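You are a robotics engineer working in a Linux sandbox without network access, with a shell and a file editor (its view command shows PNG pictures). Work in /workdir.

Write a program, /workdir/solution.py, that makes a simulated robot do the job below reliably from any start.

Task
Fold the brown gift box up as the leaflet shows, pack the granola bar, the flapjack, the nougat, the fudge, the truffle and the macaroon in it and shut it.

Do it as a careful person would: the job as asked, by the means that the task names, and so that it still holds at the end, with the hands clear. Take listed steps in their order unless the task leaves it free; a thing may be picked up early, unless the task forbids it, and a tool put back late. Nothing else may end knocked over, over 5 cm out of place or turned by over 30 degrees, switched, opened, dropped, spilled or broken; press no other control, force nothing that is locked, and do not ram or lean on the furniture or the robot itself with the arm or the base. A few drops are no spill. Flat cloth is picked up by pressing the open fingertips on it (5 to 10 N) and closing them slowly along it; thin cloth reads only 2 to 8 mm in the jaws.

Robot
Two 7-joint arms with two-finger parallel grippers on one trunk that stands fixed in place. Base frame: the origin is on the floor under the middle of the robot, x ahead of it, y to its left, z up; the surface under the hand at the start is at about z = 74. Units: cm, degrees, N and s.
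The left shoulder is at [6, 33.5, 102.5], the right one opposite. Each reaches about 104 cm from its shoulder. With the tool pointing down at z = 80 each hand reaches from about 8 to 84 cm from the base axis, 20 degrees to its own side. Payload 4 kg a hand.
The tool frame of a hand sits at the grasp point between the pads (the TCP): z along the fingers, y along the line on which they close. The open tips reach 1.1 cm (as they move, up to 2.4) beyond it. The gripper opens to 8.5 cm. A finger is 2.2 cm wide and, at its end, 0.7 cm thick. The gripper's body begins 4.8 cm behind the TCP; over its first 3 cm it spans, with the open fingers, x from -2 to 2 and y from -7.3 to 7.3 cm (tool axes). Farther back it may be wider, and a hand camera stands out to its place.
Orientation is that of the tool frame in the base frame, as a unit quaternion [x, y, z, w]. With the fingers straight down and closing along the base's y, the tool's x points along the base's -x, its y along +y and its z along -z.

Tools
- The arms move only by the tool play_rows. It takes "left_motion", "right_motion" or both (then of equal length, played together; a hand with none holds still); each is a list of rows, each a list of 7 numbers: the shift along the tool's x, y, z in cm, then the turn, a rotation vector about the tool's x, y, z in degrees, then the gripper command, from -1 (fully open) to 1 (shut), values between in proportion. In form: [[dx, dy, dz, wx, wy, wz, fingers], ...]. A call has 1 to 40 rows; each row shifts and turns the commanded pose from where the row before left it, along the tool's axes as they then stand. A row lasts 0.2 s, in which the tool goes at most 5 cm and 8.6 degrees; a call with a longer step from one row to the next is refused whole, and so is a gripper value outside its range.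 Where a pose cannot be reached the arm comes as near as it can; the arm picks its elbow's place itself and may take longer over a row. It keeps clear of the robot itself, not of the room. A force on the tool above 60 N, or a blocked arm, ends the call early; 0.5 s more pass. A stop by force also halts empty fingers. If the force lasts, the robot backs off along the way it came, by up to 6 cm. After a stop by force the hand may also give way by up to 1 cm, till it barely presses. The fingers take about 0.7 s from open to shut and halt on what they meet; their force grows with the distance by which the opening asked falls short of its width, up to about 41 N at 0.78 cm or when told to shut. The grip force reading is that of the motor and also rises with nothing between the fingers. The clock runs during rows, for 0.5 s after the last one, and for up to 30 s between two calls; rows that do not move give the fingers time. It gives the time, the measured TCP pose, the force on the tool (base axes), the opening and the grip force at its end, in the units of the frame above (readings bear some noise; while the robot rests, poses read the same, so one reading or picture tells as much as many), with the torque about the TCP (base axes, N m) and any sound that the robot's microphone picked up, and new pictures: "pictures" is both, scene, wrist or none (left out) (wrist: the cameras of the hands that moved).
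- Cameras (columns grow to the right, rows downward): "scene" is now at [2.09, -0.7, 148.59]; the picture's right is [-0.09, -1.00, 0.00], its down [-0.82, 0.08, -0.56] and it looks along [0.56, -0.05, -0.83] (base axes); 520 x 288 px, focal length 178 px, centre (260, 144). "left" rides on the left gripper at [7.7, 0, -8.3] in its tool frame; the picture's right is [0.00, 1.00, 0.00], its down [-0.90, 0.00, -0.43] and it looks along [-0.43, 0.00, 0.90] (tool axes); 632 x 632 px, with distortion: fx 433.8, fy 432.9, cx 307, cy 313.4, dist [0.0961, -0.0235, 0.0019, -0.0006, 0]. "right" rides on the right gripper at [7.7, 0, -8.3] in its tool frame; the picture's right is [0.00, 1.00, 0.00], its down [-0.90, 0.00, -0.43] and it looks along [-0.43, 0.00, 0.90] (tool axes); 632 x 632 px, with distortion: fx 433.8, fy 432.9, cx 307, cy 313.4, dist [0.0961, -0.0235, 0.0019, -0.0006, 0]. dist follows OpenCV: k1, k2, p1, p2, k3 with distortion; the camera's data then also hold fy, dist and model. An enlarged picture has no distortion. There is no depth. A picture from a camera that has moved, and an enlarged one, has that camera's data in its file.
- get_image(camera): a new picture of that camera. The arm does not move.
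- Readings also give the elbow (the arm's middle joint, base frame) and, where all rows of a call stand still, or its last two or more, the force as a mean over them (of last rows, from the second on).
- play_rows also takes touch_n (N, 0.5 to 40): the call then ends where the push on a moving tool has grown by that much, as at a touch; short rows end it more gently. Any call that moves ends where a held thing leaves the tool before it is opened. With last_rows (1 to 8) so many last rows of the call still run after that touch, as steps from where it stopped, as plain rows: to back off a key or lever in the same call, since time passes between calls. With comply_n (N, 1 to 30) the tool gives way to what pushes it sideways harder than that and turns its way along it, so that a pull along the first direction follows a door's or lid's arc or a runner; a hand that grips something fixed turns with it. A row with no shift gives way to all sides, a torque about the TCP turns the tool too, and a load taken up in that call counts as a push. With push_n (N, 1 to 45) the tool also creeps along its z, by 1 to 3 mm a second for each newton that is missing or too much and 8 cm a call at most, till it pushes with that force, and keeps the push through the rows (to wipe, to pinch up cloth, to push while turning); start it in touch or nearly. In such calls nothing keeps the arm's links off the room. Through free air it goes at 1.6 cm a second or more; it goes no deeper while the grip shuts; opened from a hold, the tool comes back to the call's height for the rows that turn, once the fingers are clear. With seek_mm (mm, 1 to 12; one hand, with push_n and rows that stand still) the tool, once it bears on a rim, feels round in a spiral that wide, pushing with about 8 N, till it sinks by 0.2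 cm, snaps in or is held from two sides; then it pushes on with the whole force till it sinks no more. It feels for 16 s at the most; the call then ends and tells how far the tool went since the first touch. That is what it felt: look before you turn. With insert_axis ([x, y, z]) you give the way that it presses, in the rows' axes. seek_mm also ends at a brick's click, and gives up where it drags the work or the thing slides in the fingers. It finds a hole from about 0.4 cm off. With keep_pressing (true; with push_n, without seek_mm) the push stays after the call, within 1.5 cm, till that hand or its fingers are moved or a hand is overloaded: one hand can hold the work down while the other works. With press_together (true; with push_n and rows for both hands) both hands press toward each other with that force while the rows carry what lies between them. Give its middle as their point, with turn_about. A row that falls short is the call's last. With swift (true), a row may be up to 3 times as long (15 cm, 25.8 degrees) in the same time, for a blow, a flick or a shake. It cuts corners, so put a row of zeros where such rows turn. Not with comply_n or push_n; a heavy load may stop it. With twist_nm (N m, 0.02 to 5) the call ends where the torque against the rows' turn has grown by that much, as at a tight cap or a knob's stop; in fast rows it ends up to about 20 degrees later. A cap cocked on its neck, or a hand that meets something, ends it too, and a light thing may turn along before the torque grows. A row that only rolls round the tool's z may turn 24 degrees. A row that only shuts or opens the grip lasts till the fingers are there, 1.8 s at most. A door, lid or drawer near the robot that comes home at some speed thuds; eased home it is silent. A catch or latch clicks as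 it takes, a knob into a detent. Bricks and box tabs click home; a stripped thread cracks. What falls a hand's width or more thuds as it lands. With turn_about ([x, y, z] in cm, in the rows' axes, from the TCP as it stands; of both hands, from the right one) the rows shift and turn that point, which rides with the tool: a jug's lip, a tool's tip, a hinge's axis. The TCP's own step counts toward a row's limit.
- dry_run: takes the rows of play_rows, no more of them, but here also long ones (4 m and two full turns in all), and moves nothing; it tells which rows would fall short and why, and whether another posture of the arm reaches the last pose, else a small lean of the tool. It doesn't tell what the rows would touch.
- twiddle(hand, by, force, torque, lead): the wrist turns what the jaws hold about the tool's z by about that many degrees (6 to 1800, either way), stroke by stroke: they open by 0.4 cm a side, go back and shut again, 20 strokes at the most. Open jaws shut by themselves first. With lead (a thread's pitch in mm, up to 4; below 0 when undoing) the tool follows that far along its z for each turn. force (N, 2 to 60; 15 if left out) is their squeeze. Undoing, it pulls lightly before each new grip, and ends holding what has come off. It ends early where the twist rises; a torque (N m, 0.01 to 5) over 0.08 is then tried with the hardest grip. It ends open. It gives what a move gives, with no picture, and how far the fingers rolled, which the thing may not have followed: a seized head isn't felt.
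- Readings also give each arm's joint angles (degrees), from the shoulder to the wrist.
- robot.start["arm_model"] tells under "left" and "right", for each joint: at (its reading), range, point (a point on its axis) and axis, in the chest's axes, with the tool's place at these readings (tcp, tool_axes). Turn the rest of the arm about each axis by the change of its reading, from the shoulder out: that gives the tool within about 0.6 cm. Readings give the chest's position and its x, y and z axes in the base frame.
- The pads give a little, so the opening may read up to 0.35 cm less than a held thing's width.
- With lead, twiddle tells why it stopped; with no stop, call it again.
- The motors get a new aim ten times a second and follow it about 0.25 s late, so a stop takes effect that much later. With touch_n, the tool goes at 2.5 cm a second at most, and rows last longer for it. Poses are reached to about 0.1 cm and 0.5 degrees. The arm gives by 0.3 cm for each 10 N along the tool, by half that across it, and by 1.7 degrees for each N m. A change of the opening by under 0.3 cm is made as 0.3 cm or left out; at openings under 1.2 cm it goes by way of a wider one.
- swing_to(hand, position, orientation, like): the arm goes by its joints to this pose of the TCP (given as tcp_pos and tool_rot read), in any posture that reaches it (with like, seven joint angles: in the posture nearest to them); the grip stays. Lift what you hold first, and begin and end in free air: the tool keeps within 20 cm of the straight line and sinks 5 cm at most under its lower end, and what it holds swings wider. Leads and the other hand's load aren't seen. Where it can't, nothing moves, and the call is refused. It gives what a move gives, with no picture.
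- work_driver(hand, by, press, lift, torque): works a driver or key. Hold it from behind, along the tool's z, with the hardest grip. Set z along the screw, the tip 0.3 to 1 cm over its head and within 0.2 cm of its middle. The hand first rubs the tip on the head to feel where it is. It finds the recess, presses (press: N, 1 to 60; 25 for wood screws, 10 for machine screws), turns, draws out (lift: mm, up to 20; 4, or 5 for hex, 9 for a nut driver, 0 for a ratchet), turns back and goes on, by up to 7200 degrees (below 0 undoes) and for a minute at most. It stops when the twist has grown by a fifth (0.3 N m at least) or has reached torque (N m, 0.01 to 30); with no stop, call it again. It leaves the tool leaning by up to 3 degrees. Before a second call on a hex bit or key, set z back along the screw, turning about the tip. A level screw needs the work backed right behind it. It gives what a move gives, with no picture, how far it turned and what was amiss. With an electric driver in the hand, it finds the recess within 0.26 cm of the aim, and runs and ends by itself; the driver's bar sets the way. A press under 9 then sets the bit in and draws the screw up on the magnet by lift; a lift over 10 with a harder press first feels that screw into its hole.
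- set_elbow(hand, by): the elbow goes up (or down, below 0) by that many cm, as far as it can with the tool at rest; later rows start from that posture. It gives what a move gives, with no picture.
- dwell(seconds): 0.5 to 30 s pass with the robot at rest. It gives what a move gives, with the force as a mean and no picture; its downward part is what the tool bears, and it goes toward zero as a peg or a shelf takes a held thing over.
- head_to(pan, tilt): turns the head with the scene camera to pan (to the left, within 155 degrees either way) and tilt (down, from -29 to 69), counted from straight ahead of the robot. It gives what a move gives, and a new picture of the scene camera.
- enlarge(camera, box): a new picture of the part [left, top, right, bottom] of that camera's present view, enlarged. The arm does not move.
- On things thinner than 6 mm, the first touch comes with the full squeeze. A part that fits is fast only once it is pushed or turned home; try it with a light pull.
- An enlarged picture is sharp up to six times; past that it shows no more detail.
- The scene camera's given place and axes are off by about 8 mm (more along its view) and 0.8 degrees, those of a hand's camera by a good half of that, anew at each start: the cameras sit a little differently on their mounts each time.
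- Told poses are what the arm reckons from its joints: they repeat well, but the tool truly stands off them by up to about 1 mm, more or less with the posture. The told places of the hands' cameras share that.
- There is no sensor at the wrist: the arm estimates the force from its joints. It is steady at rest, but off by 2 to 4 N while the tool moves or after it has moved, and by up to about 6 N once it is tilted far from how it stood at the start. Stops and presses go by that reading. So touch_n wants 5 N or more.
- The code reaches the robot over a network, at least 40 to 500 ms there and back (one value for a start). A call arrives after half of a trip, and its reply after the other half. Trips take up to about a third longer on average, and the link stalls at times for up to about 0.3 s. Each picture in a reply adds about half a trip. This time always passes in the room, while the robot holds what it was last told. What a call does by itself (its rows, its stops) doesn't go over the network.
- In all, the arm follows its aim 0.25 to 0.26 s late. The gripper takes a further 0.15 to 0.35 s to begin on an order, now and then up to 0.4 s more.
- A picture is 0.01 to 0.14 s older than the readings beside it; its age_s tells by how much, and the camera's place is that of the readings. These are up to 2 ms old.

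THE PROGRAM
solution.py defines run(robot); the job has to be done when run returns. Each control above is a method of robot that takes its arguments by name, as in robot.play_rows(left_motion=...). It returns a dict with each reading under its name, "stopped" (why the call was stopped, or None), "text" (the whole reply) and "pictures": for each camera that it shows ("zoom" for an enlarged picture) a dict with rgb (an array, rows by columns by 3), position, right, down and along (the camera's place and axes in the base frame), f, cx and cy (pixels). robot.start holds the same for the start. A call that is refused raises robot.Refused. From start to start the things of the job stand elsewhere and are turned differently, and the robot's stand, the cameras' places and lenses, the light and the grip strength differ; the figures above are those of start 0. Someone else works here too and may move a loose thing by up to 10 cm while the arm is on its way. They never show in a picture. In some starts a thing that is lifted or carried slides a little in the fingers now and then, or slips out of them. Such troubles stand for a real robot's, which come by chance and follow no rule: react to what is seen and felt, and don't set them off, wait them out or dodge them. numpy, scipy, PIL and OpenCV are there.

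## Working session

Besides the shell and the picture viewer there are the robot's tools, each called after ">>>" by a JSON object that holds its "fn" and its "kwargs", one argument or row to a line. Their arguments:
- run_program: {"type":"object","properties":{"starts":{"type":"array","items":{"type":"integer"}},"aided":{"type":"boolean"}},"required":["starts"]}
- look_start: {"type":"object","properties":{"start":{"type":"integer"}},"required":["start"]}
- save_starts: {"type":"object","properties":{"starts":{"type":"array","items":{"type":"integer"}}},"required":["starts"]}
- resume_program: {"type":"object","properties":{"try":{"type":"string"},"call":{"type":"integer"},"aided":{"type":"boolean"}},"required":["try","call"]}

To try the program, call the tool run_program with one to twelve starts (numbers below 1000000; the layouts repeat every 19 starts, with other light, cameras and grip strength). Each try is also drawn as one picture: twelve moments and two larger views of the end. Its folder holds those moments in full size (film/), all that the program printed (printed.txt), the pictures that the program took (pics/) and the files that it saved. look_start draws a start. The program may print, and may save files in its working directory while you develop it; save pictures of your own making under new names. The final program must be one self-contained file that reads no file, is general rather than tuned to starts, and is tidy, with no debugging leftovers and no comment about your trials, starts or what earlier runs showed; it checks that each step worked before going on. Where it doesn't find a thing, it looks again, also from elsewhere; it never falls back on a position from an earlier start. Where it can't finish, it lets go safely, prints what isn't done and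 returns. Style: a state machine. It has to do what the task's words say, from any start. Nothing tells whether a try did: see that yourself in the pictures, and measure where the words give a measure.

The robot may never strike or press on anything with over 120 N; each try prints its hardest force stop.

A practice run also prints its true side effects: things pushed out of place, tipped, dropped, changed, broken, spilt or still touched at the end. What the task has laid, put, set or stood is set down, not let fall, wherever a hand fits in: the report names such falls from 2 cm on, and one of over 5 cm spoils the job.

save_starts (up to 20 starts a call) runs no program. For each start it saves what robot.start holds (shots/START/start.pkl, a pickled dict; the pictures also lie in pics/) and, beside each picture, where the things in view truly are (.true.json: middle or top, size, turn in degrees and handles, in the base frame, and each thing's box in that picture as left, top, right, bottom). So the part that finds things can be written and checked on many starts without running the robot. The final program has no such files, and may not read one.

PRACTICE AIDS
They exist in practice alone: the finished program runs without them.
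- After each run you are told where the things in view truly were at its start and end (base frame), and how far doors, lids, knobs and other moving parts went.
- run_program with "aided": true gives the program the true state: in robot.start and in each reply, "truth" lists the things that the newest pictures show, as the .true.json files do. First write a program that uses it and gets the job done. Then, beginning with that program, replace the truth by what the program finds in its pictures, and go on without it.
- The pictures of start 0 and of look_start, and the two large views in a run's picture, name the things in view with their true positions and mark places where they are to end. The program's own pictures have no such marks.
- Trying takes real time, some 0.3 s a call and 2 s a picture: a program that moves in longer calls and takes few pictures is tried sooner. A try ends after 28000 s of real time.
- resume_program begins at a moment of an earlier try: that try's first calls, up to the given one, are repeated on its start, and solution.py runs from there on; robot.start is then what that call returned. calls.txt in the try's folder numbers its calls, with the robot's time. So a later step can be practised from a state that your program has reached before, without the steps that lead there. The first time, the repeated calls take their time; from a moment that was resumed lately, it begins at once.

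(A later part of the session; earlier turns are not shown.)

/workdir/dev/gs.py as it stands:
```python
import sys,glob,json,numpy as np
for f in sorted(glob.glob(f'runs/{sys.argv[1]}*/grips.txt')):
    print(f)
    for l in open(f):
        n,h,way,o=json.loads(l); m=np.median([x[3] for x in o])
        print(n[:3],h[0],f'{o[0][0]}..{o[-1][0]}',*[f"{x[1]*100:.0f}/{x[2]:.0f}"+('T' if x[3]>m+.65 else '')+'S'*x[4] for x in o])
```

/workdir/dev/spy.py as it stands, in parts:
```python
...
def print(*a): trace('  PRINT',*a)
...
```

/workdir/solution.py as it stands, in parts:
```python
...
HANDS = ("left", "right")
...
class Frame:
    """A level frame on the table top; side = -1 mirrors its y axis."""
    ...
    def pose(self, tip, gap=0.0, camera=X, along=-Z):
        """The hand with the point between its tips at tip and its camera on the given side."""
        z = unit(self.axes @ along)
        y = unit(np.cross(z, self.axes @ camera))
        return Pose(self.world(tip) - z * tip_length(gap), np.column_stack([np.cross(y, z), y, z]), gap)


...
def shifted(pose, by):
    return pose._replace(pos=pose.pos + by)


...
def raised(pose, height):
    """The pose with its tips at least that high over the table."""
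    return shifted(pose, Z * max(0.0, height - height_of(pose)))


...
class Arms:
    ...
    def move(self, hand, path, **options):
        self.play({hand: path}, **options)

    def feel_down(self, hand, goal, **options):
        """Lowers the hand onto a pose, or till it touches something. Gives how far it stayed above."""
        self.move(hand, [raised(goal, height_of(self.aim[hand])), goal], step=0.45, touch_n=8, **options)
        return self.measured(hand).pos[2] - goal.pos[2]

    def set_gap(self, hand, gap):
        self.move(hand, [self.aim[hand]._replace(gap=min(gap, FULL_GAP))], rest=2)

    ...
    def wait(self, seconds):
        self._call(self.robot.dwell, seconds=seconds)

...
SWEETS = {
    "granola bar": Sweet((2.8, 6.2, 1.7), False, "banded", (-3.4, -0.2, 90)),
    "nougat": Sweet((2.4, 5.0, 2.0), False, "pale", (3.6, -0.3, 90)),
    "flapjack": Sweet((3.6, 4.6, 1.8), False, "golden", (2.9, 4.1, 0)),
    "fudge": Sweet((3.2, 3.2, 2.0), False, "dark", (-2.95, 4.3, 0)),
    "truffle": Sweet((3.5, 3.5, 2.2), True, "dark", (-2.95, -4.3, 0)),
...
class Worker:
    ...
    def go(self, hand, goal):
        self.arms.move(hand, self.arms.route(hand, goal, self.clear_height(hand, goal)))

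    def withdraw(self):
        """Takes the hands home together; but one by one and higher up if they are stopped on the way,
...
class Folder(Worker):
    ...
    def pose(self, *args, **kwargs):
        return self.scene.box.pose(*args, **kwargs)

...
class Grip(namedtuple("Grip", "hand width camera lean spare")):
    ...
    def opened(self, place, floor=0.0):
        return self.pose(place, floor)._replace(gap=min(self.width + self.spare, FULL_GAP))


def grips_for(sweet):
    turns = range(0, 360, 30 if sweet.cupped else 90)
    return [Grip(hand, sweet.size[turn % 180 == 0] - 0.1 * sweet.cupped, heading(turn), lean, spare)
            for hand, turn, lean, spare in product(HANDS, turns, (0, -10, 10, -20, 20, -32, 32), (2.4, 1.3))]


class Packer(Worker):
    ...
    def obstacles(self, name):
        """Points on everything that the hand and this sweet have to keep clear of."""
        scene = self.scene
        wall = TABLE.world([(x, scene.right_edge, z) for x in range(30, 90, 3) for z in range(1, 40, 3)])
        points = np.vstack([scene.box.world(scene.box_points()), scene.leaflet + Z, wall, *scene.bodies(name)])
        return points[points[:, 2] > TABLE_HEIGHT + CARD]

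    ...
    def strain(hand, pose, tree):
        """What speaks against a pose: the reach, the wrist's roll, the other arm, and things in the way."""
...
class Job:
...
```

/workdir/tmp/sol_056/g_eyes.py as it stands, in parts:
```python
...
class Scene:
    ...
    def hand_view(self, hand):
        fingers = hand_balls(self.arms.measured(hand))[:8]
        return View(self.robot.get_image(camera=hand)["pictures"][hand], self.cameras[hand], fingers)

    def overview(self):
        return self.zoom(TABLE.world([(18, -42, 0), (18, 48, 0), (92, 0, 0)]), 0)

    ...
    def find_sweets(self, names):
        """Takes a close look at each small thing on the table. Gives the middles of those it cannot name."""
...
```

```bash
cd /workdir && python dev/gs.py 067; sed -n 1,60p sol/f_sweets.py
```

```text
runs/067_start100/grips.txt
gra l 0.42..0.01 25/13 27/10 26/10 25/10 24/10 23/10 22/10 21/8 20/8 19/7 18/7 17/7 16/7 15/8 14/8 21/4 12/8 19/5 7/3T 6/1 5/3 4/2 6/1 2/2 4/1 3/1 2/0 1/0 0/0 -1/0 -2/0 -3/0 -4/0 -5/0 -6/0 -7/0 7/0 6/0 5/0 4/0 3/0 2/0
nou l 0.42..0.01 31/13 30/13 29/11 28/13 27/11 26/10 25/10 24/10 23/10 26/8 25/7 24/8 23/8 22/8 21/8 20/8T 19/5 18/8 17/5 16/8 15/5 14/4 17/4 16/3 15/3 14/3 13/3 12/4 11/4 10/1 9/2 8/1 7/2 6/1 9/1 4/2 7/1 6/1 5/0 4/0 3/0 2/0
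mac r 0.42..0.17 35/14 34/13 33/12 32/10 31/10 30/10 29/10 28/10 27/9 30/8 29/8 28/7 27/7 26/7 25/8 24/7 23/7 18/8 21/6 20/7 22/5 18/7 20/5 56/0 11/2 10/2S
fla l 0.0..0.14 -1/1 -0/0 1/0 2/0 3/0 4/0 1/1 6/2 7/1 4/2 5/1 6/2 7/1 4/2 28/0S
fud l 0.0..0.15 6/0 7/0 8/0 9/0 -1/0 3/1 4/1 2/2 3/1 7/1 5/2 6/1 3/2 8/1 5/2 2/0S
tru r 0.0..0.05 4/2 5/0 10/1 7/1 -3/5 2/0S
runs/067_start104/grips.txt
gra l 0.42..0.16 32/7 31/7 30/7 29/7 28/7 27/7 26/7 25/7 24/7 23/5 22/6 21/4 20/6 19/4 18/6 17/4 20/4 19/4 18/3 17/3 16/3 15/4 14/4 13/4 12/4 11/4 29/0S
nou r 0.42..0.14 30/10 29/10T 28/9 27/10 26/7 29/7 28/7 27/7 26/7 25/7 24/7 23/7 22/7 17/12 20/5 19/6 18/5 17/6 16/4 15/4 14/3 13/3 12/3 11/4 10/4 9/3 12/3 11/4 32/2S
mac r 0.42..0.1 33/9 32/10 31/8 30/8 29/9 28/8 27/8 26/7 25/7 24/7 23/7 22/7 21/7 23/6 22/6 18/7 20/4 19/6 18/5 17/6 16/4 19/4 18/4 17/4 16/3 15/3 14/4 13/4 12/3 11/4 10/4 9/4 20/0S
fla l 0.0..0.15 5/0 2/0 3/0 4/0 5/0 6/0 3/1 4/1 9/0 6/1 7/1 8/2 9/1 6/2 7/3 24/0S
fud r 0.0..0.44 -1/1 -0/0 1/0 2/0 3/0 4/0 1/1 2/1 7/1 4/2 5/1 3/2 7/1 5/2 9/1 7/2 8/3 9/3 10/3 11/3 8/3 13/3 10/3 11/4 12/3 13/4 14/3 15/4 16/4T 17/4 14/5 19/4 16/5 21/4 18/6 19/6 20/8 21/7 22/8 23/7 24/6 25/7 26/8 27/7 28/7
tru r 0.0..0.05 6/0 11/1 8/1 9/1 2/2 -1/0S
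runs/067_start113/grips.txt
gra l 0.42..0.3 23/12 22/9 21/11 20/9 19/11 18/8 17/10 16/8 15/9 17/6 13/9 15/5 -1/0S
nou r 0.42..0.24 31/15 24/13 23/13 28/12 27/11 26/11 25/11 18/12 23/9 22/9 21/10 20/9 19/9 18/9 17/9 16/8 15/8 17/5 -4/0TS
mac r 0.42..0.25 27/12 26/11 25/11 24/9 23/11 22/10 24/10 23/9 22/8 18/10 17/10 16/4 15/4 14/4 13/4 12/4 11/4 30/1S
fla l 0.0..0.23 0/0 1/0 2/0 3/0 4/0 5/0 3/2 4/1 8/1 6/2 7/1 2/2 9/1 4/3 11/1 6/2 7/3 8/4 9/4 10/4 11/4 12/4 10/7 95/0TS
fud r 0.0..0.16 -1/0 -0/0 1/0 2/0 3/0 4/0 2/2 3/1 7/1 5/1 6/1 4/2 8/1 6/2 10/1 8/2 0/0S
tru r 0.0..0.07 5/1 9/0 7/1 8/2 9/2 10/2 5/2 3/0S
runs/067_start49/grips.txt
gra l 0.42..0.13 29/10 28/11 25/10 26/10 25/9 24/9 23/9 22/7 21/7 20/8 19/7 18/8 17/8 16/8 15/7 20/6 19/6 18/6 11/6 16/4 15/5 14/4 45/0 12/4 11/3 12/2 11/3 10/2 9/3 89/0S
nou r 0.42..0.21 29/11 28/10 27/11 26/11 25/11 24/10T 23/9 22/10 21/7 25/7 24/7 23/8 22/7 16/8 15/8 19/6 18/6 17/6 16/6 15/6 14/4 5/24TS
mac r 0.42..0.13 34/12 33/10 32/11 31/11 30/10 29/10 31/9 30/8 29/9 28/9 27/8 26/9 25/7 24/7 23/7 22/7 21/7 25/6 19/6 18/7 22/6 21/6 20/6 19/5 18/5 17/6 16/4 15/5 14/3 8/14S
fla l 0.0..0.15 5/0 -0/1 1/0 2/0 3/0 4/0 2/1 6/1 4/2 8/1 6/1 10/0 8/2 4/2 5/2 84/1S
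fud r 0.0..0.15 1/0 2/0 3/0 4/0 5/0 6/0 2/1 3/1 9/0 5/1 11/1 4/1 8/1 6/2 7/2 -0/0S
tru r 0.0..0.04 8/0 4/1 10/1 6/1 23/1S
# ---------------------------------------------------------------------------------- the sweets
# A sweet's own x axis runs across its width. Its slot is x, y and that axis's turn in the box frame.
# The two bars go in first, since the fingers that set them down need the room of the other slots.

Sweet = namedtuple("Sweet", "size cupped shade slot")
SWEETS = {
    "granola bar": Sweet((2.8, 6.2, 1.7), False, "banded", (-3.4, -0.2, 90)),
    "nougat": Sweet((2.4, 5.0, 2.0), False, "pale", (3.6, -0.3, 90)),
    "flapjack": Sweet((3.6, 4.6, 1.8), False, "golden", (2.9, 4.1, 0)),
    "fudge": Sweet((3.2, 3.2, 2.0), False, "dark", (-2.95, 4.3, 0)),
    "truffle": Sweet((3.5, 3.5, 2.2), True, "dark", (-2.95, -4.3, 0)),
    "macaroon": Sweet((3.5, 3.5, 2.2), True, "pale", (2.95, -4.3, 0)),
}


def body_of(sweet):
    """Points whose hull is the sweet as it lies."""
    if sweet.cupped:
        rings = ((0.38, 0), (0.5, 0.65), (0.33, 0.93), (0.1, 1))
        return np.array([r * heading(angle) + z * Z for angle in range(0, 360, 20) for r, z in rings]) * sweet.size
    grid = np.array(list(product(sweep(-0.5, 0.5, 0.17), sweep(-0.5, 0.5, 0.13), (-0.5, 0.5))))
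    return grid * np.subtract(sweet.size, 0.12) + Z * sweet.size[2] / 2


def like_turns(sweet):
    """The turns after which a sweet looks the same."""
    return range(0, 360, 30 if sweet.cupped else 90 if sweet.size[0] == sweet.size[1] else 180)


def shade_mask(view, shade):
    red, yellow, light = view.red, view.yellow, view.light
    golden = (red > 0.08) & (red < 0.27) & (yellow > 0.2)
    return {"golden": golden,
            "banded": golden | (red < -0.15),
            "dark": (red > 0.21) & (light < -0.5),
            "pale": (red > 0.055) & (red < 0.18) & (yellow < 0.25) & (light > -1.2)}[shade]


def grown(mask, pixels):
    return cv2.distanceTransform(np.uint8(mask == 0), cv2.DIST_L2, 3) <= pixels


def fit_sweet(view, sweet, things, guess, reach):
    """Where near a guess the sweet fits a mask of things best, and how well, up to 1."""
    scale, body = view.pixels_per_cm(guess.origin), [body_of(sweet)]
    tinted = cv2.GaussianBlur(np.float32(shade_mask(view, sweet.shade) & things), (0, 0), 0.2 * scale) > 0.5
    own = ~grown(~grown(things & grown(tinted, 0.35 * scale), 0.3 * scale), 0.3 * scale)
    evidence = np.where(own, 1.0, np.where(view.open, -1.0, 0.0))
    coarse, fine = ([0], [0]) if sweet.cupped else (range(-90, 90, 9), sweep(-12, 12, 1.5))
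    place, _ = view.match(evidence, guess, body, reach, coarse, 0.15)
    place, _ = view.match(cv2.GaussianBlur(evidence, (0, 0), 0.1 * scale), place, body, 0.5, fine, 0.05)

    inside = view.silhouette(place, body) > 0
    area = max(inside.sum(), 0.8 * np.prod(sweet.size[:2]) * scale ** 2)
    if (np.sum(inside & (view.red < -0.15)) > 0.15 * area) != (sweet.shade == "banded"):
        return place, 0.0
    return place, (evidence[inside].sum() - np.sum(own & ~inside & grown(inside, scale))) / area


def name_sweets(view, names, things, guess, reach):
```

```bash
cd /workdir && cmp tmp/solution_058.py solution.py && echo same; ls runs/058_start113 | head; sed -n 333,338p runs/058_start113/calls.txt | cut -c1-300; cat dev/spy.py; cat dev/mk; cat dev/x5.py; ls runs | grep -E '^06[01]'
```

```text
same
calls.txt
film
film.png
pics
printed.txt
solution.py
333 625.0 s dwell
334 625.1 s get_image
335 627.3 s play_rows
336 629.5 s play_rows
337 630.3 s play_rows
338 631.6 s play_rows

# ---- development aid
import json, time, pickle, traceback
np.set_printoptions(precision=2,suppress=True,linewidth=200)
_log=open('log.txt','w'); _calls=open('moves.txt','w')
def trace(*a): _print(*a,file=_log,flush=True)
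_print=print
def print(*a): trace('  PRINT',*a)
PIV={'right side':(8.65,0),'left side':(-8.65,0),'front wall':(0,-8.15),'back wall':(0,8.15)}
FLATP={'lid':((0,12.95),(0,20.63)),'lid flap':((0,28.26),(0,30.23)),'inner wall':((0,-13.65),(0,-16.02)),'wall top':((0,-12.95),(0,-13.33)),'right lid wing':((8.2,20.63),(10.05,20.92)),'left lid wing':((-8.2,20.63),(-10.05,20.92)),
 'right front ear':((11.12,-7.84),(11.06,-10.76)),'left front ear':((-11.12,-7.84),(-11.06,-10.76)),'right back ear':((11.12,7.8),(11.04,10.51)),'left back ear':((-11.12,7.8),(-11.04,10.51))}
def true_frame(fresh):
    k=fresh.get('inside'); A=[];W=[]
    if k: A=[(0,0.16)]; W=[k['top'][:2]]
    k=k or fresh['brown gift box']
    for n,v in fresh.items():
        if n in PIV: A.append(PIV[n]); W.append(v['pivot'][:2])
        if n in FLATP and v['centre'][2]<74.5 and v['pivot'][2]<74.5: A+=FLATP[n]; W+=[v['pivot'][:2],v['centre'][:2]]
    A=np.array(A)@[1,1j]; W=np.array(W)@[1,1j]
    r=((W-W.mean())*np.conj(A-A.mean())).sum()+33*np.exp(1j*np.radians(k['yaw'])); r/=abs(r); c=W.mean()-r*A.mean(); yaw=np.degrees(np.angle(r))
    return Frame(c.real,c.imag,yaw,1) if abs(yaw)<90 else Frame(c.real,c.imag,wrap(yaw+180),-1)

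KNOWN=('time_s','left_','right_','chest','head pan','left joints allow','right joints allow','stops so far','hardest press','picture','truth')
def short(n): return ''.join(w[0] for w in n.split())+('g' if 'wing' in n else '')
def aim_after(h,k):
    pos,rot,_=JOB.arms.aim[h]
    for r in k.get(h+'_motion',()): pos=pos+rot@r[:3]; rot=rot@rotation(r[3:6])
    return pos
_fit=fit_sweet
def fit_sweet(view,sweet,things,guess,reach):
    p,sc=_fit(view,sweet,things,guess,reach); who=traceback.extract_stack()[-2].name
    if sc<dict(pick_up=.7,check_packed=.4,find_stray=9).get(who,-9): trace(f'   {who} {[n for n in SWEETS if SWEETS[n] is sweet][0]} {sc:.2f}',wrap(p.place-guess.place).round(1))
    return p,sc
class Spy:
    def __init__(s,robot):
        s._r=robot; s.start=robot.start; s.Refused=robot.Refused; s.fresh={}; s.n=0; s.t=0; s.rec=[]; s._note(robot.start)
    def _note(s,r):
        t=r.get('truth'); s.t=r.get('time_s',s.t)
        if t: s.fresh={k['name'].replace('brown gift box ',''):k for k in (t['things'] if isinstance(t,dict) else t)}
    def __getattr__(s,name):
        def f(**k):
            r=getattr(s._r,name)(**k); s.n+=1; s._note(r)
            for p in (r.get('pictures') or {}).values(): p['n']=s.n
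            if name in('play_rows','dwell','swing_to','set_elbow'):
                for l in r['text'].split('\n'):
                    if not l.startswith(KNOWN) and 'left the tool' not in l and not (name=='swing_to' and 'leant' not in l and 'stop' not in l): trace('   TEXT',s.n,l[:200])
                b=JOB.scene.box or TABLE
                who='/'.join(f.name for f in traceback.extract_stack()[-8:-1] if f.name not in('play','move','wait','f','<lambda>','attempt','run','g','_call','step_through','work'))
                out=[]
                for h in HANDS:
                    p=Pose(np.array(r[h+'_tcp_pos']),Rotation.from_quat(r[h+'_tool_rot']).as_matrix(),r[h+'_opening'])
                    if tip_of(p)[2]<97: out+=[h[0],b.local(tip_of(p)).round(1),'lag',(p.pos-aim_after(h,k))@b.axes,'F',(np.array(r[h+'_wrist_force'])@b.axes).round(),r[h+'_opening'],round(r[h+'_finger_force'])]
                _print(s.n,round(s.t),who,*out,'E',round(r['right_elbow'][1]),s.ang() if not s.sweet else s.sw(s.sweet,b),'j7',[round(r[h+'_joint angles'][6]) for h in HANDS],'STOP' if r['stopped'] else '',file=_calls,flush=True)
            return r
        return f
    def true_angles(s):
        k=s.fresh.get('inside') or s.fresh.get('brown gift box')
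        if not k: return {}
        m=dict(zip(('right','left')[::1 if abs(k['yaw'])<90 else -1],('far','near')))
        return {' '.join(m.get(w,w) for w in n.replace('lid wing','wing').replace('lid flap','flap').split()):v['now'] for n,v in s.fresh.items() if 'now' in v}
    def ang(s): return ' '.join(f'{short(n)}={v:.0f}' for n,v in sorted(s.true_angles().items()) if abs(v)>1.5)
    def cmp(s):
        sc=JOB.scene; ta=s.true_angles(); err=''
        if 'inside' in s.fresh or 'brown gift box' in s.fresh: err=sc.box.place-true_frame(s.fresh).place
        return f'{sc.box.place.round(1)} err {err} '+' '.join(f'{short(n)}={v:.0f}'+(f'/{ta[n]:.0f}' if n in ta else '') for n,v in sc.angles.items() if (n in ta and abs(v-ta[n])>2.5) or abs(v-s.last.get(n,0))>2.5)
    last={}; sweet=None
    def sw(s,n,b):
        k=s.fresh.get(n)
        return f"S{b.local(k['centre']).round(1)} {wrap(k['yaw']-b.yaw):.0f} t{k['tilt']}" if k else 'S?'
def wrap_method(cls,name,after=None,before=None):
    old=getattr(cls,name)
    def g(self,*a,**k):
        if before: before(self,*a,**k)
        try: return old(self,*a,**k)
        finally:
            if after: after(self,*a,**k)
    setattr(cls,name,g)
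def _view(self,picture,camera,hidden=()):
    if picture['f']<200: return
    sc=JOB.scene; name=f'v{SPY.n:03d}'
    cv2.imwrite(name+'.png',np.asarray(picture['rgb'])[...,::-1])
    SPY.rec.append(dict(n=SPY.n,who=[f.name for f in traceback.extract_stack()[-9:-2] if f.name!='g'],pic={k:v for k,v in picture.items() if k!='rgb'},mount=camera.mount,tone=camera.table_tone,hidden=hidden,box=sc.box and (*sc.box.place,sc.box.side),angles=dict(sc.angles),truth=SPY.fresh,true_angles=SPY.true_angles(),hands={h:tuple(JOB.arms.measured(h)) for h in HANDS}))
def snapshot():
    sc=JOB.scene
    pickle.dump(SPY.rec,open('views.pkl','wb'))
    SNAP[SPY.n]=dict(box=(*sc.box.place,sc.box.side),angles=dict(sc.angles),cams={k:(c.mount,c.table_tone) for k,c in sc.cameras.items()},packed=dict(sc.packed),finished=dict(JOB.finished),clicks=JOB.arms.clicks)
    pickle.dump(SNAP,open('snap.pkl','wb'))
SNAP={}
def _surveyed(self,*a,**k):
    trace('   see',SPY.n,SPY.cmp(),'| things',len(self.clutter)); SPY.last=dict(self.angles); snapshot()
def _before(self,state):
    trace(f'#{SPY.n} t={SPY.t:.0f} {state.name}'); SPY.sweet=state.name if state.name in SWEETS else None
def _after(self,state):
    if SPY.sweet: trace('   now',SPY.sw(SPY.sweet,JOB.scene.box))
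def _confirmed(self,*a,**k):
    _print('   confirm',SPY.n,SPY.cmp(),file=_calls,flush=True)
wrap_method(View,'__init__',_view); wrap_method(Scene,'survey',_surveyed); wrap_method(Scene,'confirm',_confirmed)
wrap_method(Job,'attempt',before=_before,after=_after)
def _plan(self,name,grip,spot,floor):
    if abs(grip.lean)>25 or np.abs(np.subtract(spot,SWEETS[name].slot)[:2]).max()>.9: trace('   plan',name,grip.hand,grip.width,round(azimuth(grip.camera)),grip.lean,spot)
wrap_method(Packer,'transfer',before=_plan)
RESUME=None
def prepare(): pass
def run(robot):
    global SPY,JOB
    SPY=Spy(robot)
    if RESUME: SPY.start=dict(SPY.start,pictures={h:dict(rgb=np.full((8,8,3),100)) for h in HANDS})
    JOB=Job(SPY)
    if RESUME:
        snap,first=pickle.loads(RESUME)
        def begin():
            sc=JOB.scene; sc.head=View(SPY.get_image(camera='scene')['pictures']['scene'],Camera()); sc.box=Frame(*snap['box']); sc.angles=snap['angles']
            for k,(m,t) in snap['cams'].items(): sc.cameras[k].mount=m; sc.cameras[k].table_tone=t; sc.cameras[k].samples=[0]*9
            sc.packed=snap.get('packed',{}); JOB.finished.update(snap['finished']); JOB.arms.clicks=snap['clicks']; JOB.equip()
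            for h in HANDS: JOB.arms.swing_home(h)
            sc.survey()
        JOB.begin=begin; old=JOB.states
        def states():
            st=old(); return st[[s.name for s in st].index(first):]
        JOB.states=states
    prepare()
    try: JOB.run()
    except SystemExit: pass
    except BaseException: trace(traceback.format_exc()[-1500:])
    pickle.dump(SPY.rec,open('views.pkl','wb')); trace('END',SPY.n,round(SPY.t),SPY.ang())
#!/usr/bin/env python3
# mk            -> sol + spy ; mk final -> sol only ; mk RUNDIR CALL STATE [extra.py] -> resumable ; mk extra.py
import sys,glob,pickle,py_compile,os
os.chdir('/workdir'); a=sys.argv[1:]
s=''.join(open(f).read() for f in sorted(glob.glob('sol/*.py')))
if a!=['final']:
    s+=open('dev/spy.py').read()
    if a and not a[0].endswith('.py'):
        s+='RESUME='+repr(pickle.dumps((pickle.load(open(f'runs/{a[0]}/snap.pkl','rb'))[int(a[1])],a[2])))+'\n'; a=a[3:]
    for f in a: s+=open(f).read()
open('solution.py','w').write(s); py_compile.compile('solution.py',doraise=True)

SEQ=[(2.4,s) for s in (.5,.4,.45,.5,.55,.6,.65,.7,.75,.8,.5)]
NAMES=('fudge','truffle','flapjack','macaroon')
def close(arms,hand,w,far,sq):
    arms.set_gap(hand,w-sq)
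def prepare():
    def steps(self,states):
        arms,sc=self.arms,self.scene
        f=open('grips.txt','w'); _print('shut',[arms.reading[h+'_finger_force'] for h in HANDS],file=f)
        for name in NAMES:
            sweet=SWEETS[name]; w=sweet.size[0]-.1*sweet.cupped
            for again in range(3):
                sc.find_sweets(list(SWEETS))
                if name not in sc.sweets: break
                pl=sc.sweets[name]; hand=HANDS[int(pl.origin[1]<0)]
                g=min((Grip(hand,w,heading(t),0,2.4) for t in (90,270)),key=lambda g:abs(wrap(azimuth(g.pose(pl).rot[:,0])-azimuth(pl.origin-SHOULDER[hand]))))
                try:
                    self.packer.go(hand,raised(g.opened(pl),3.4)); arms.wait(.5); view=sc.hand_view(hand)
                    place,score=fit_sweet(view,sweet,sc.things_in(view),pl,2)
                    turn=min((wrap(place.yaw+by-pl.yaw) for by in like_turns(sweet)),key=abs)
                    if score<.4 or abs(turn)>15 or np.linalg.norm(place.origin-pl.origin)>1.9: raise Setback('moved')
                    if arms.feel_down(hand,g.opened(Frame(*place.origin[:2],pl.yaw+turn)))>.6: raise Setback('on')
                    out=[]
                    for far,sq in SEQ:
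                        if far!=arms.aim[hand].gap-w: arms.set_gap(hand,w+far)
                        t=SPY.t; n=SPY.n; close(arms,hand,w,far,sq)
                        out.append(f"{arms.reading[hand+'_opening']:.2f}/{arms.reading[hand+'_finger_force']:.0f}"+(f'({SPY.t-t:.1f})' if SPY.t-t>2.6 else ''))
                    _print(name[:3],hand[0],*out,file=f,flush=True)
                    arms.set_gap(hand,w+2.4); self.packer.withdraw(); break
                except Setback as e: trace(name,e); self.packer.withdraw()
    Job.step_through=steps
060_start100
060_start102
060_start104
060_start105
060_start106
060_start110
060_start113
060_start49
061_start113
```

```bash
cd /workdir && for f in runs/060_*/grips.txt runs/061_*/grips.txt; do echo $f; cut -c1-400 $f; done 2>/dev/null | head -70
```

```text
runs/060_start100/grips.txt
shut [29.2, 30.4]
fud l 2.96/13(2.7) 3.03/7 3.00/11 2.96/13(2.6) 2.96/14(2.7) 2.96/14(2.7) 2.89/14 2.89/14(2.8) 2.81/17 2.81/17 2.89/5
tru r 3.18/11(2.7) 3.29/6 3.18/8(2.9) 3.15/9(3.0) 3.11/9(2.7) 3.11/11 3.03/13(2.7) 3.00/9(2.6) 2.96/10 2.96/13(2.9) 3.03/6
fla l 3.40/13(2.7) 3.40/11 3.44/10 3.40/13(2.7) 3.40/14 3.37/16(2.8) 3.33/18 3.33/17(2.7) 3.29/20(2.6) 3.26/19(2.7) 3.33/8
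mac r 3.29/16(2.7) 3.33/11(2.6) 3.29/14 3.29/14(2.7) 3.29/18 3.29/18(2.7) 3.26/21 3.26/21 3.26/21(2.8) 3.18/22(2.7) 3.26/13(2.7)
runs/060_start102/grips.txt
shut [27.0, 25.7]
fud r 3.00/9 3.00/8 3.00/9 3.00/9 2.92/10 2.88/10 2.88/11 2.85/11 2.80/12 2.73/12 2.73/0(3.0)
tru r 3.25/12 3.25/9 3.25/9 3.25/12 3.20/12 3.20/12 3.12/13 3.08/14 3.05/15 3.00/14 3.12/5
fla l 3.45/12 3.45/8 3.45/11 3.45/10 3.40/12 3.40/14 3.40/16 3.35/18 3.35/19 3.35/19 3.40/12
mac r 3.33/15 3.33/11 3.33/12 3.33/14 3.33/15 3.27/18 3.27/18 3.27/19 3.27/18 3.25/20 3.27/12
runs/060_start104/grips.txt
shut [28.9, 26.4]
tru r 3.27/10 3.27/8 3.27/10 3.23/10 3.23/10 3.15/11 3.12/12 3.08/12 3.04/13 3.00/13 3.12/4
fla l 3.46/10 3.46/7 3.46/10(2.7) 3.46/10 3.46/11 3.38/13 3.38/13 3.38/17(2.9) 3.38/18 3.34/21 3.46/10
mac r 3.27/11 3.31/9 3.31/10 3.27/11 3.27/13 3.27/14 3.23/17 3.23/18 3.19/20 3.15/20 3.23/10
runs/060_start105/grips.txt
shut [32.6, 32.6]
tru r 3.16/10 3.25/7 3.20/7 3.20/8 3.16/11 3.16/12 3.08/13 3.08/13 3.04/14 2.99/14 3.08/5
fla l 3.40/11 3.43/7 3.40/10 3.40/12 3.40/12 3.40/15 3.37/16 3.37/16 3.32/18 3.28/18 3.37/9
mac r 3.28/13 3.32/10 3.32/11 3.32/12 3.28/15 3.28/16 3.28/20 3.25/20 3.25/23 3.20/24 3.28/13
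runs/060_start106/grips.txt
shut [30.9, 29.8]
runs/060_start110/grips.txt
shut [23.0, 25.4]
fud r 2.97/12 3.00/8 3.00/8 2.97/12 2.90/12 2.90/11 2.87/13 2.84/14 2.81/14 2.71/13 2.81/3(4.5)
tru r 3.20/11 3.23/8 3.20/10 3.20/11 3.20/12 3.17/13 3.07/14 3.07/14 3.00/13 3.00/14 3.07/4
fla l 3.43/11 3.43/8 3.43/12 3.43/12 3.40/14 3.40/16 3.40/18 3.40/18 3.40/19 3.37/20 3.43/12
mac r 3.20/12 3.23/8 3.20/12 3.20/12 3.20/14(2.7) 3.20/14 3.17/17 3.17/18 3.17/21 3.17/19 3.20/12
runs/060_start113/grips.txt
shut [32.9, 30.9]
fla l 3.39/16 3.45/12 3.39/14 3.39/16 3.36/18 3.31/16 3.28/17 3.25/20 3.19/20 3.16/20 3.25/6
runs/060_start49/grips.txt
shut [21.6, 22.1]
fud r 2.97/9 3.00/6 2.97/9 2.97/9 2.97/12 2.97/12 2.89/12 2.81/12 2.81/14 2.75/15 2.89/4
tru r 3.16/8 3.21/6 3.21/6 3.16/9 3.13/12 3.13/11 3.05/10 3.05/12 3.00/13 2.97/12 3.05/5
fla l 3.40/11 3.43/9 3.40/11 3.40/12 3.40/13 3.35/15 3.35/16 3.35/16 3.32/16 3.32/17 3.35/11
mac r 3.24/14 3.27/9 3.24/12 3.24/12 3.24/13 3.24/15 3.24/16 3.24/16 3.21/16 3.16/20 3.21/12
runs/061_start113/grips.txt
['stopped', 'text', 'every row is in reach', 'truth', 'pictures'] every row is in reach
['stopped', 'text', 'taken', 'truth', 'pictures']
5.6 2.7 5.68 1.4:2.67 -24.2:None/None -24.2:None/None -24.2:None/None -24.2:None/None -24.2:None/None -24.2:None/None -24.2:None/None -24.2:None/None -24.2:None/None -24.2:None/None -24.2:None/None -24.2:None/None -24.2:None/None -24.2:None/None
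   dwell 4.1:2.67
5.6 2.7 5.6 1.2:2.67 -31.9:None/None -31.9:None/None -31.9:None/None -31.9:None/None -31.9:None/None -31.9:None/None -31.9:None/None -31.9:None/None -31.9:None/None -31.9:None/None -31.9:None/None -31.9:None/None -31.9:None/None -31.9:None/None
   dwell 3.9:2.67
3.3 2.95 3.31 1.3:2.93 -39.4:None/None -39.4:None/None -39.4:None/None -39.4:None/None -39.4:None/None -39.4:None/None -39.4:None/None -39.4:None/None -39.4:None/None -39.4:None/None -39.4:None/None -39.4:None/None -39.4:None/None -39.4:None/None
   dwell 4.0:2.93
3.3 2.95 3.28 1.4:2.96 -47.0:None/None -47.0:None/None -47.0:None/None -47.0:None/None -47.0:None/None -47.0:None/None -47.0:None/None -47.0:None/None -47.0:None/None -47.0:None/None -47.0:None/None -47.0:None/None -47.0:None/None -47.0:None/None
   dwell 4.0:2.96
3.3 2.95 3.28 1.3:2.96 -54.7:None/None -54.7:None/None -54.7:None/None -54.7:None/None -54.7:None/None -54.7:None/None -54.7:None/None -54.7:None/None -54.7:None/None -54.7:None/None -54.7:None/None -54.7:None/None -54.7:None/None -54.7:None/None
   dwell 3.9:2.96
3.3 3.1 3.28 0.8:3.28 -62.6:None/None -62.6:None/None -62.6:None/None -62.6:None/None -62.6:None/None -62.6:None/None -62.6:None/None -62.6:None/None -62.6:None/None -62.6:None/None -62.6:None/None -62.6:None/None -62.6:None/None -62.6:None/None
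   dwell 3.5:3.28
3.3 3.1 3.28 0.8:3.28 -69.6:None/None -69.6:None/None -69.6:None/None -69.6:None/None -69.6:None/None -69.6:None/None -69.6:None/None -69.6:None/None -69.6:None/None -69.6:None/None -69.6:None/None -69.6:None/None -69.6:None/None -69.6:None/None
   dwell 3.5:3.28
3.3 3.2 3.28 0.8:3.28 -76.7:None/None -76.7:None/None -76.7:None/None -76.7:None/None -76.7:None/None -76.7:None/None -76.7:None/None -76.7:None/None -76.7:None/None -76.7:None/None -76.7:None/None -76.7:None/None -76.7:None/None -76.7:None/None
   dwell 3.6:3.28
```

```bash
cd /workdir && cat > dev/x8.py <<'F'

def prepare():
    def steps(self,states):
        arms,sc=self.arms,self.scene; R=SPY._r; rng=np.random.default_rng(1)
        sc.overview(); T=dict(SPY.fresh); f=open('grips.txt','w')
        for name in ('fudge','truffle'):
            size=SWEETS[name].size[0]; w=size-.1*SWEETS[name].cupped; out=[]
            for again in range(3):
                sc.find_sweets(list(SWEETS)); T.update(SPY.fresh); k=T[name]; hand=HANDS[int(k['centre'][1]<0)]
                place=Frame(*k['centre'][:2],k['yaw']); sc.sweets[name]=place
                tree=cKDTree(self.packer.obstacles(name))
                gs=sorted(grips_for(SWEETS[name]),key=lambda g:self.packer.strain(g.hand,g.opened(place),tree)+.02*abs(g.lean)+.3*(2.4-g.spare))
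                g=gs[0]; hand=g.hand
                self.packer.go(hand,raised(g.opened(place),3.4)); arms.wait(1); sc.hand_view(hand)
                if name in SPY.fresh and np.linalg.norm(np.subtract(SPY.fresh[name]['centre'],k['centre']))<.3: break
                self.packer.withdraw()
            alike=[h for h in gs if h.hand==hand and h.camera@g.camera>.8 and self.packer.strain(hand,h.opened(place),tree)<self.packer.strain(hand,g.opened(place),tree)+.6]
            home=place
            try:
              for i in range(20):
                sq=(.07,.08,.09,.10,.11)[i//4]; g=alike[rng.integers(len(alike))]
                k=SPY.fresh[name]; z0=k['centre'][2]
                if k['tilt']>10 or np.linalg.norm(np.subtract(k['centre'][:2],home.origin[:2]))>4: out.append('lost'); break
                yaw=home.yaw if SWEETS[name].cupped else k['yaw']
                place=Frame(*(k['centre'][:2]+rng.uniform(-.25,.25,2)),yaw+rng.uniform(-4,4))
                arms.feel_down(hand,g.opened(place))
                t=SPY.t; arms.set_gap(hand,size-sq); t=SPY.t-t
                r=arms.reading; a=(round(r[hand+'_opening']-size+sq,2),r[hand+'_finger_force'])
                p=arms.aim[hand]; n=SPY.n
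                arms.move(hand,[shifted(p,Z*4),shifted(p,Z*4-X*4),shifted(p,Z*4),shifted(p,Z*1.2)],step=2)
                r=arms.reading; b=(round(r[hand+'_opening']-size+sq,2),r[hand+'_finger_force']); dz=SPY.fresh[name]['centre'][2]-z0
                out.append((sq,g.lean,g.spare,a,b,round(dz,2),SPY.fresh[name]['tilt'],round(t,1),SPY.n-n))
                arms.feel_down(hand,g.pose(Frame(*home.origin[:2],home.yaw))._replace(gap=p.gap)); arms.set_gap(hand,w+1.3); arms.move(hand,[raised(arms.aim[hand],3.4)])
            except Setback as e: out.append(str(e))
            _print(json.dumps([name,hand,out]),file=f,flush=True)
            self.packer.withdraw()
    Job.step_through=steps
F
cat > dev/gs8.py <<'F'
import sys,glob,json,numpy as np
for f in sorted(glob.glob(f'runs/{sys.argv[1]}*/grips.txt')):
    print(f)
    for l in open(f):
        n,h,o=json.loads(l); m=np.median([x[7] for x in o if not isinstance(x,str)] or [0])
        print(n[:3],h[0],*[x if isinstance(x,str) else f"{x[3][0]*100:.0f}/{x[3][1]:.1f}"+('' if x[5]>1.0 else f'!z{x[5]}')+('T' if x[7]>m+.65 else '')+'S'*(x[8]>1)+(f't{x[6]}' if x[6]>4 else '')+(' |' if i%4==3 else '') for i,x in enumerate(o)])
F
dev/mk dev/x8.py; grep -n "def check_packed" -A28 sol/g_eyes.py; grep -n "def find_stray" -A22 sol/g_eyes.py; grep -n "def hand_view" -A14 sol/g_eyes.py
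```

```text
125:    def check_packed(self, view):
126-        """Brings the places of the packed sweets up to date. Gives the names of those that do not show."""
127-        things, missing = self.things_in(view), []
128-        for name, spot in self.packed.items():
129-            place, score = fit_sweet(view, SWEETS[name], things, self.box.at(*spot), 1.5)
130-            if score > 0.5:
131-                self.packed[name] = self.box.spot_of(place)
132-            elif score < 0.1:
133-                missing.append(name)
134-        return missing
135-
136-    def box_in(self, view, margin):
137-        outline = view.silhouette(self.box, solids_of(fold_up(self.angles)))
138-        return grown(outline, margin * view.pixels_per_cm(self.box.origin))
139-
140-    def things_in(self, view, margin=0.4):
141-        """The pixels that show neither the table nor, up to a margin round the box, its card."""
142-        box = self.box_in(view, margin)
143-        red, warmth = (cv2.blur(image, (3, 3)) for image in (view.red, view.yellow + 0.3 * view.light))
144-        card = box & view.card
145-        if card.any():
146-            box &= (red < 0.28) & (red > np.median(red[card]) - 0.035) & (warmth < np.median(warmth[card]) + 0.1)
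147-        return view.open & ~view.table & ~box
148-
149-    def _refit(self, view):
150-        loose = [name for name in ("base", "back wall", "lid", "flap", "far side", "far wing", "front wall")
151-                 if self.angles[name]]
152-        self.box, self.angles = fit_box(view, self.box, self.angles, loose)
153-
114:    def find_stray(self, view, name, near):
115-        """Looks for a sweet among the small things in a hand's view that are not accounted for."""
116-        scale = view.pixels_per_cm(near)
117-        known = view.silhouette(TABLE, [TABLE.local(body) for body in self.bodies(name)])
118-        things = self.things_in(view) & ~grown(known, 0.4 * scale)
119-        labels, _ = ndimage.label(~grown(~things, 0.3 * scale))
120-        large = (np.bincount(labels.ravel())[labels] > 60 * scale ** 2) & (labels > 0)
121-        place, score = fit_sweet(view, SWEETS[name], things & ~grown(large, scale), Frame(*near[:2]), 13)
122-        if score > 0.4:
123-            self.sweets[name] = place
124-
125-    def check_packed(self, view):
126-        """Brings the places of the packed sweets up to date. Gives the names of those that do not show."""
127-        things, missing = self.things_in(view), []
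128-        for name, spot in self.packed.items():
129-            place, score = fit_sweet(view, SWEETS[name], things, self.box.at(*spot), 1.5)
130-            if score > 0.5:
131-                self.packed[name] = self.box.spot_of(place)
132-            elif score < 0.1:
133-                missing.append(name)
134-        return missing
135-
136-    def box_in(self, view, margin):
34:    def hand_view(self, hand):
35-        fingers = hand_balls(self.arms.measured(hand))[:8]
36-        return View(self.robot.get_image(camera=hand)["pictures"][hand], self.cameras[hand], fingers)
37-
38-    def overview(self):
39-        return self.zoom(TABLE.world([(18, -42, 0), (18, 48, 0), (92, 0, 0)]), 0)
40-
41-    def box_points(self, names=PANELS):
42-        """Points on the panels and round their rims, in the box frame."""
43-        slabs = fold_up(self.angles)
44-        rims = [carried(slabs[name], RIMS[name][0]) for name in names]
45-        return np.vstack(rims + [rim[::2] * share + rim.mean(axis=0) * (1 - share) for rim in rims for share in (0.3, 0.65)])
46-
47-    def find_box(self):
48-        for pan in (0, 25, -25):
```

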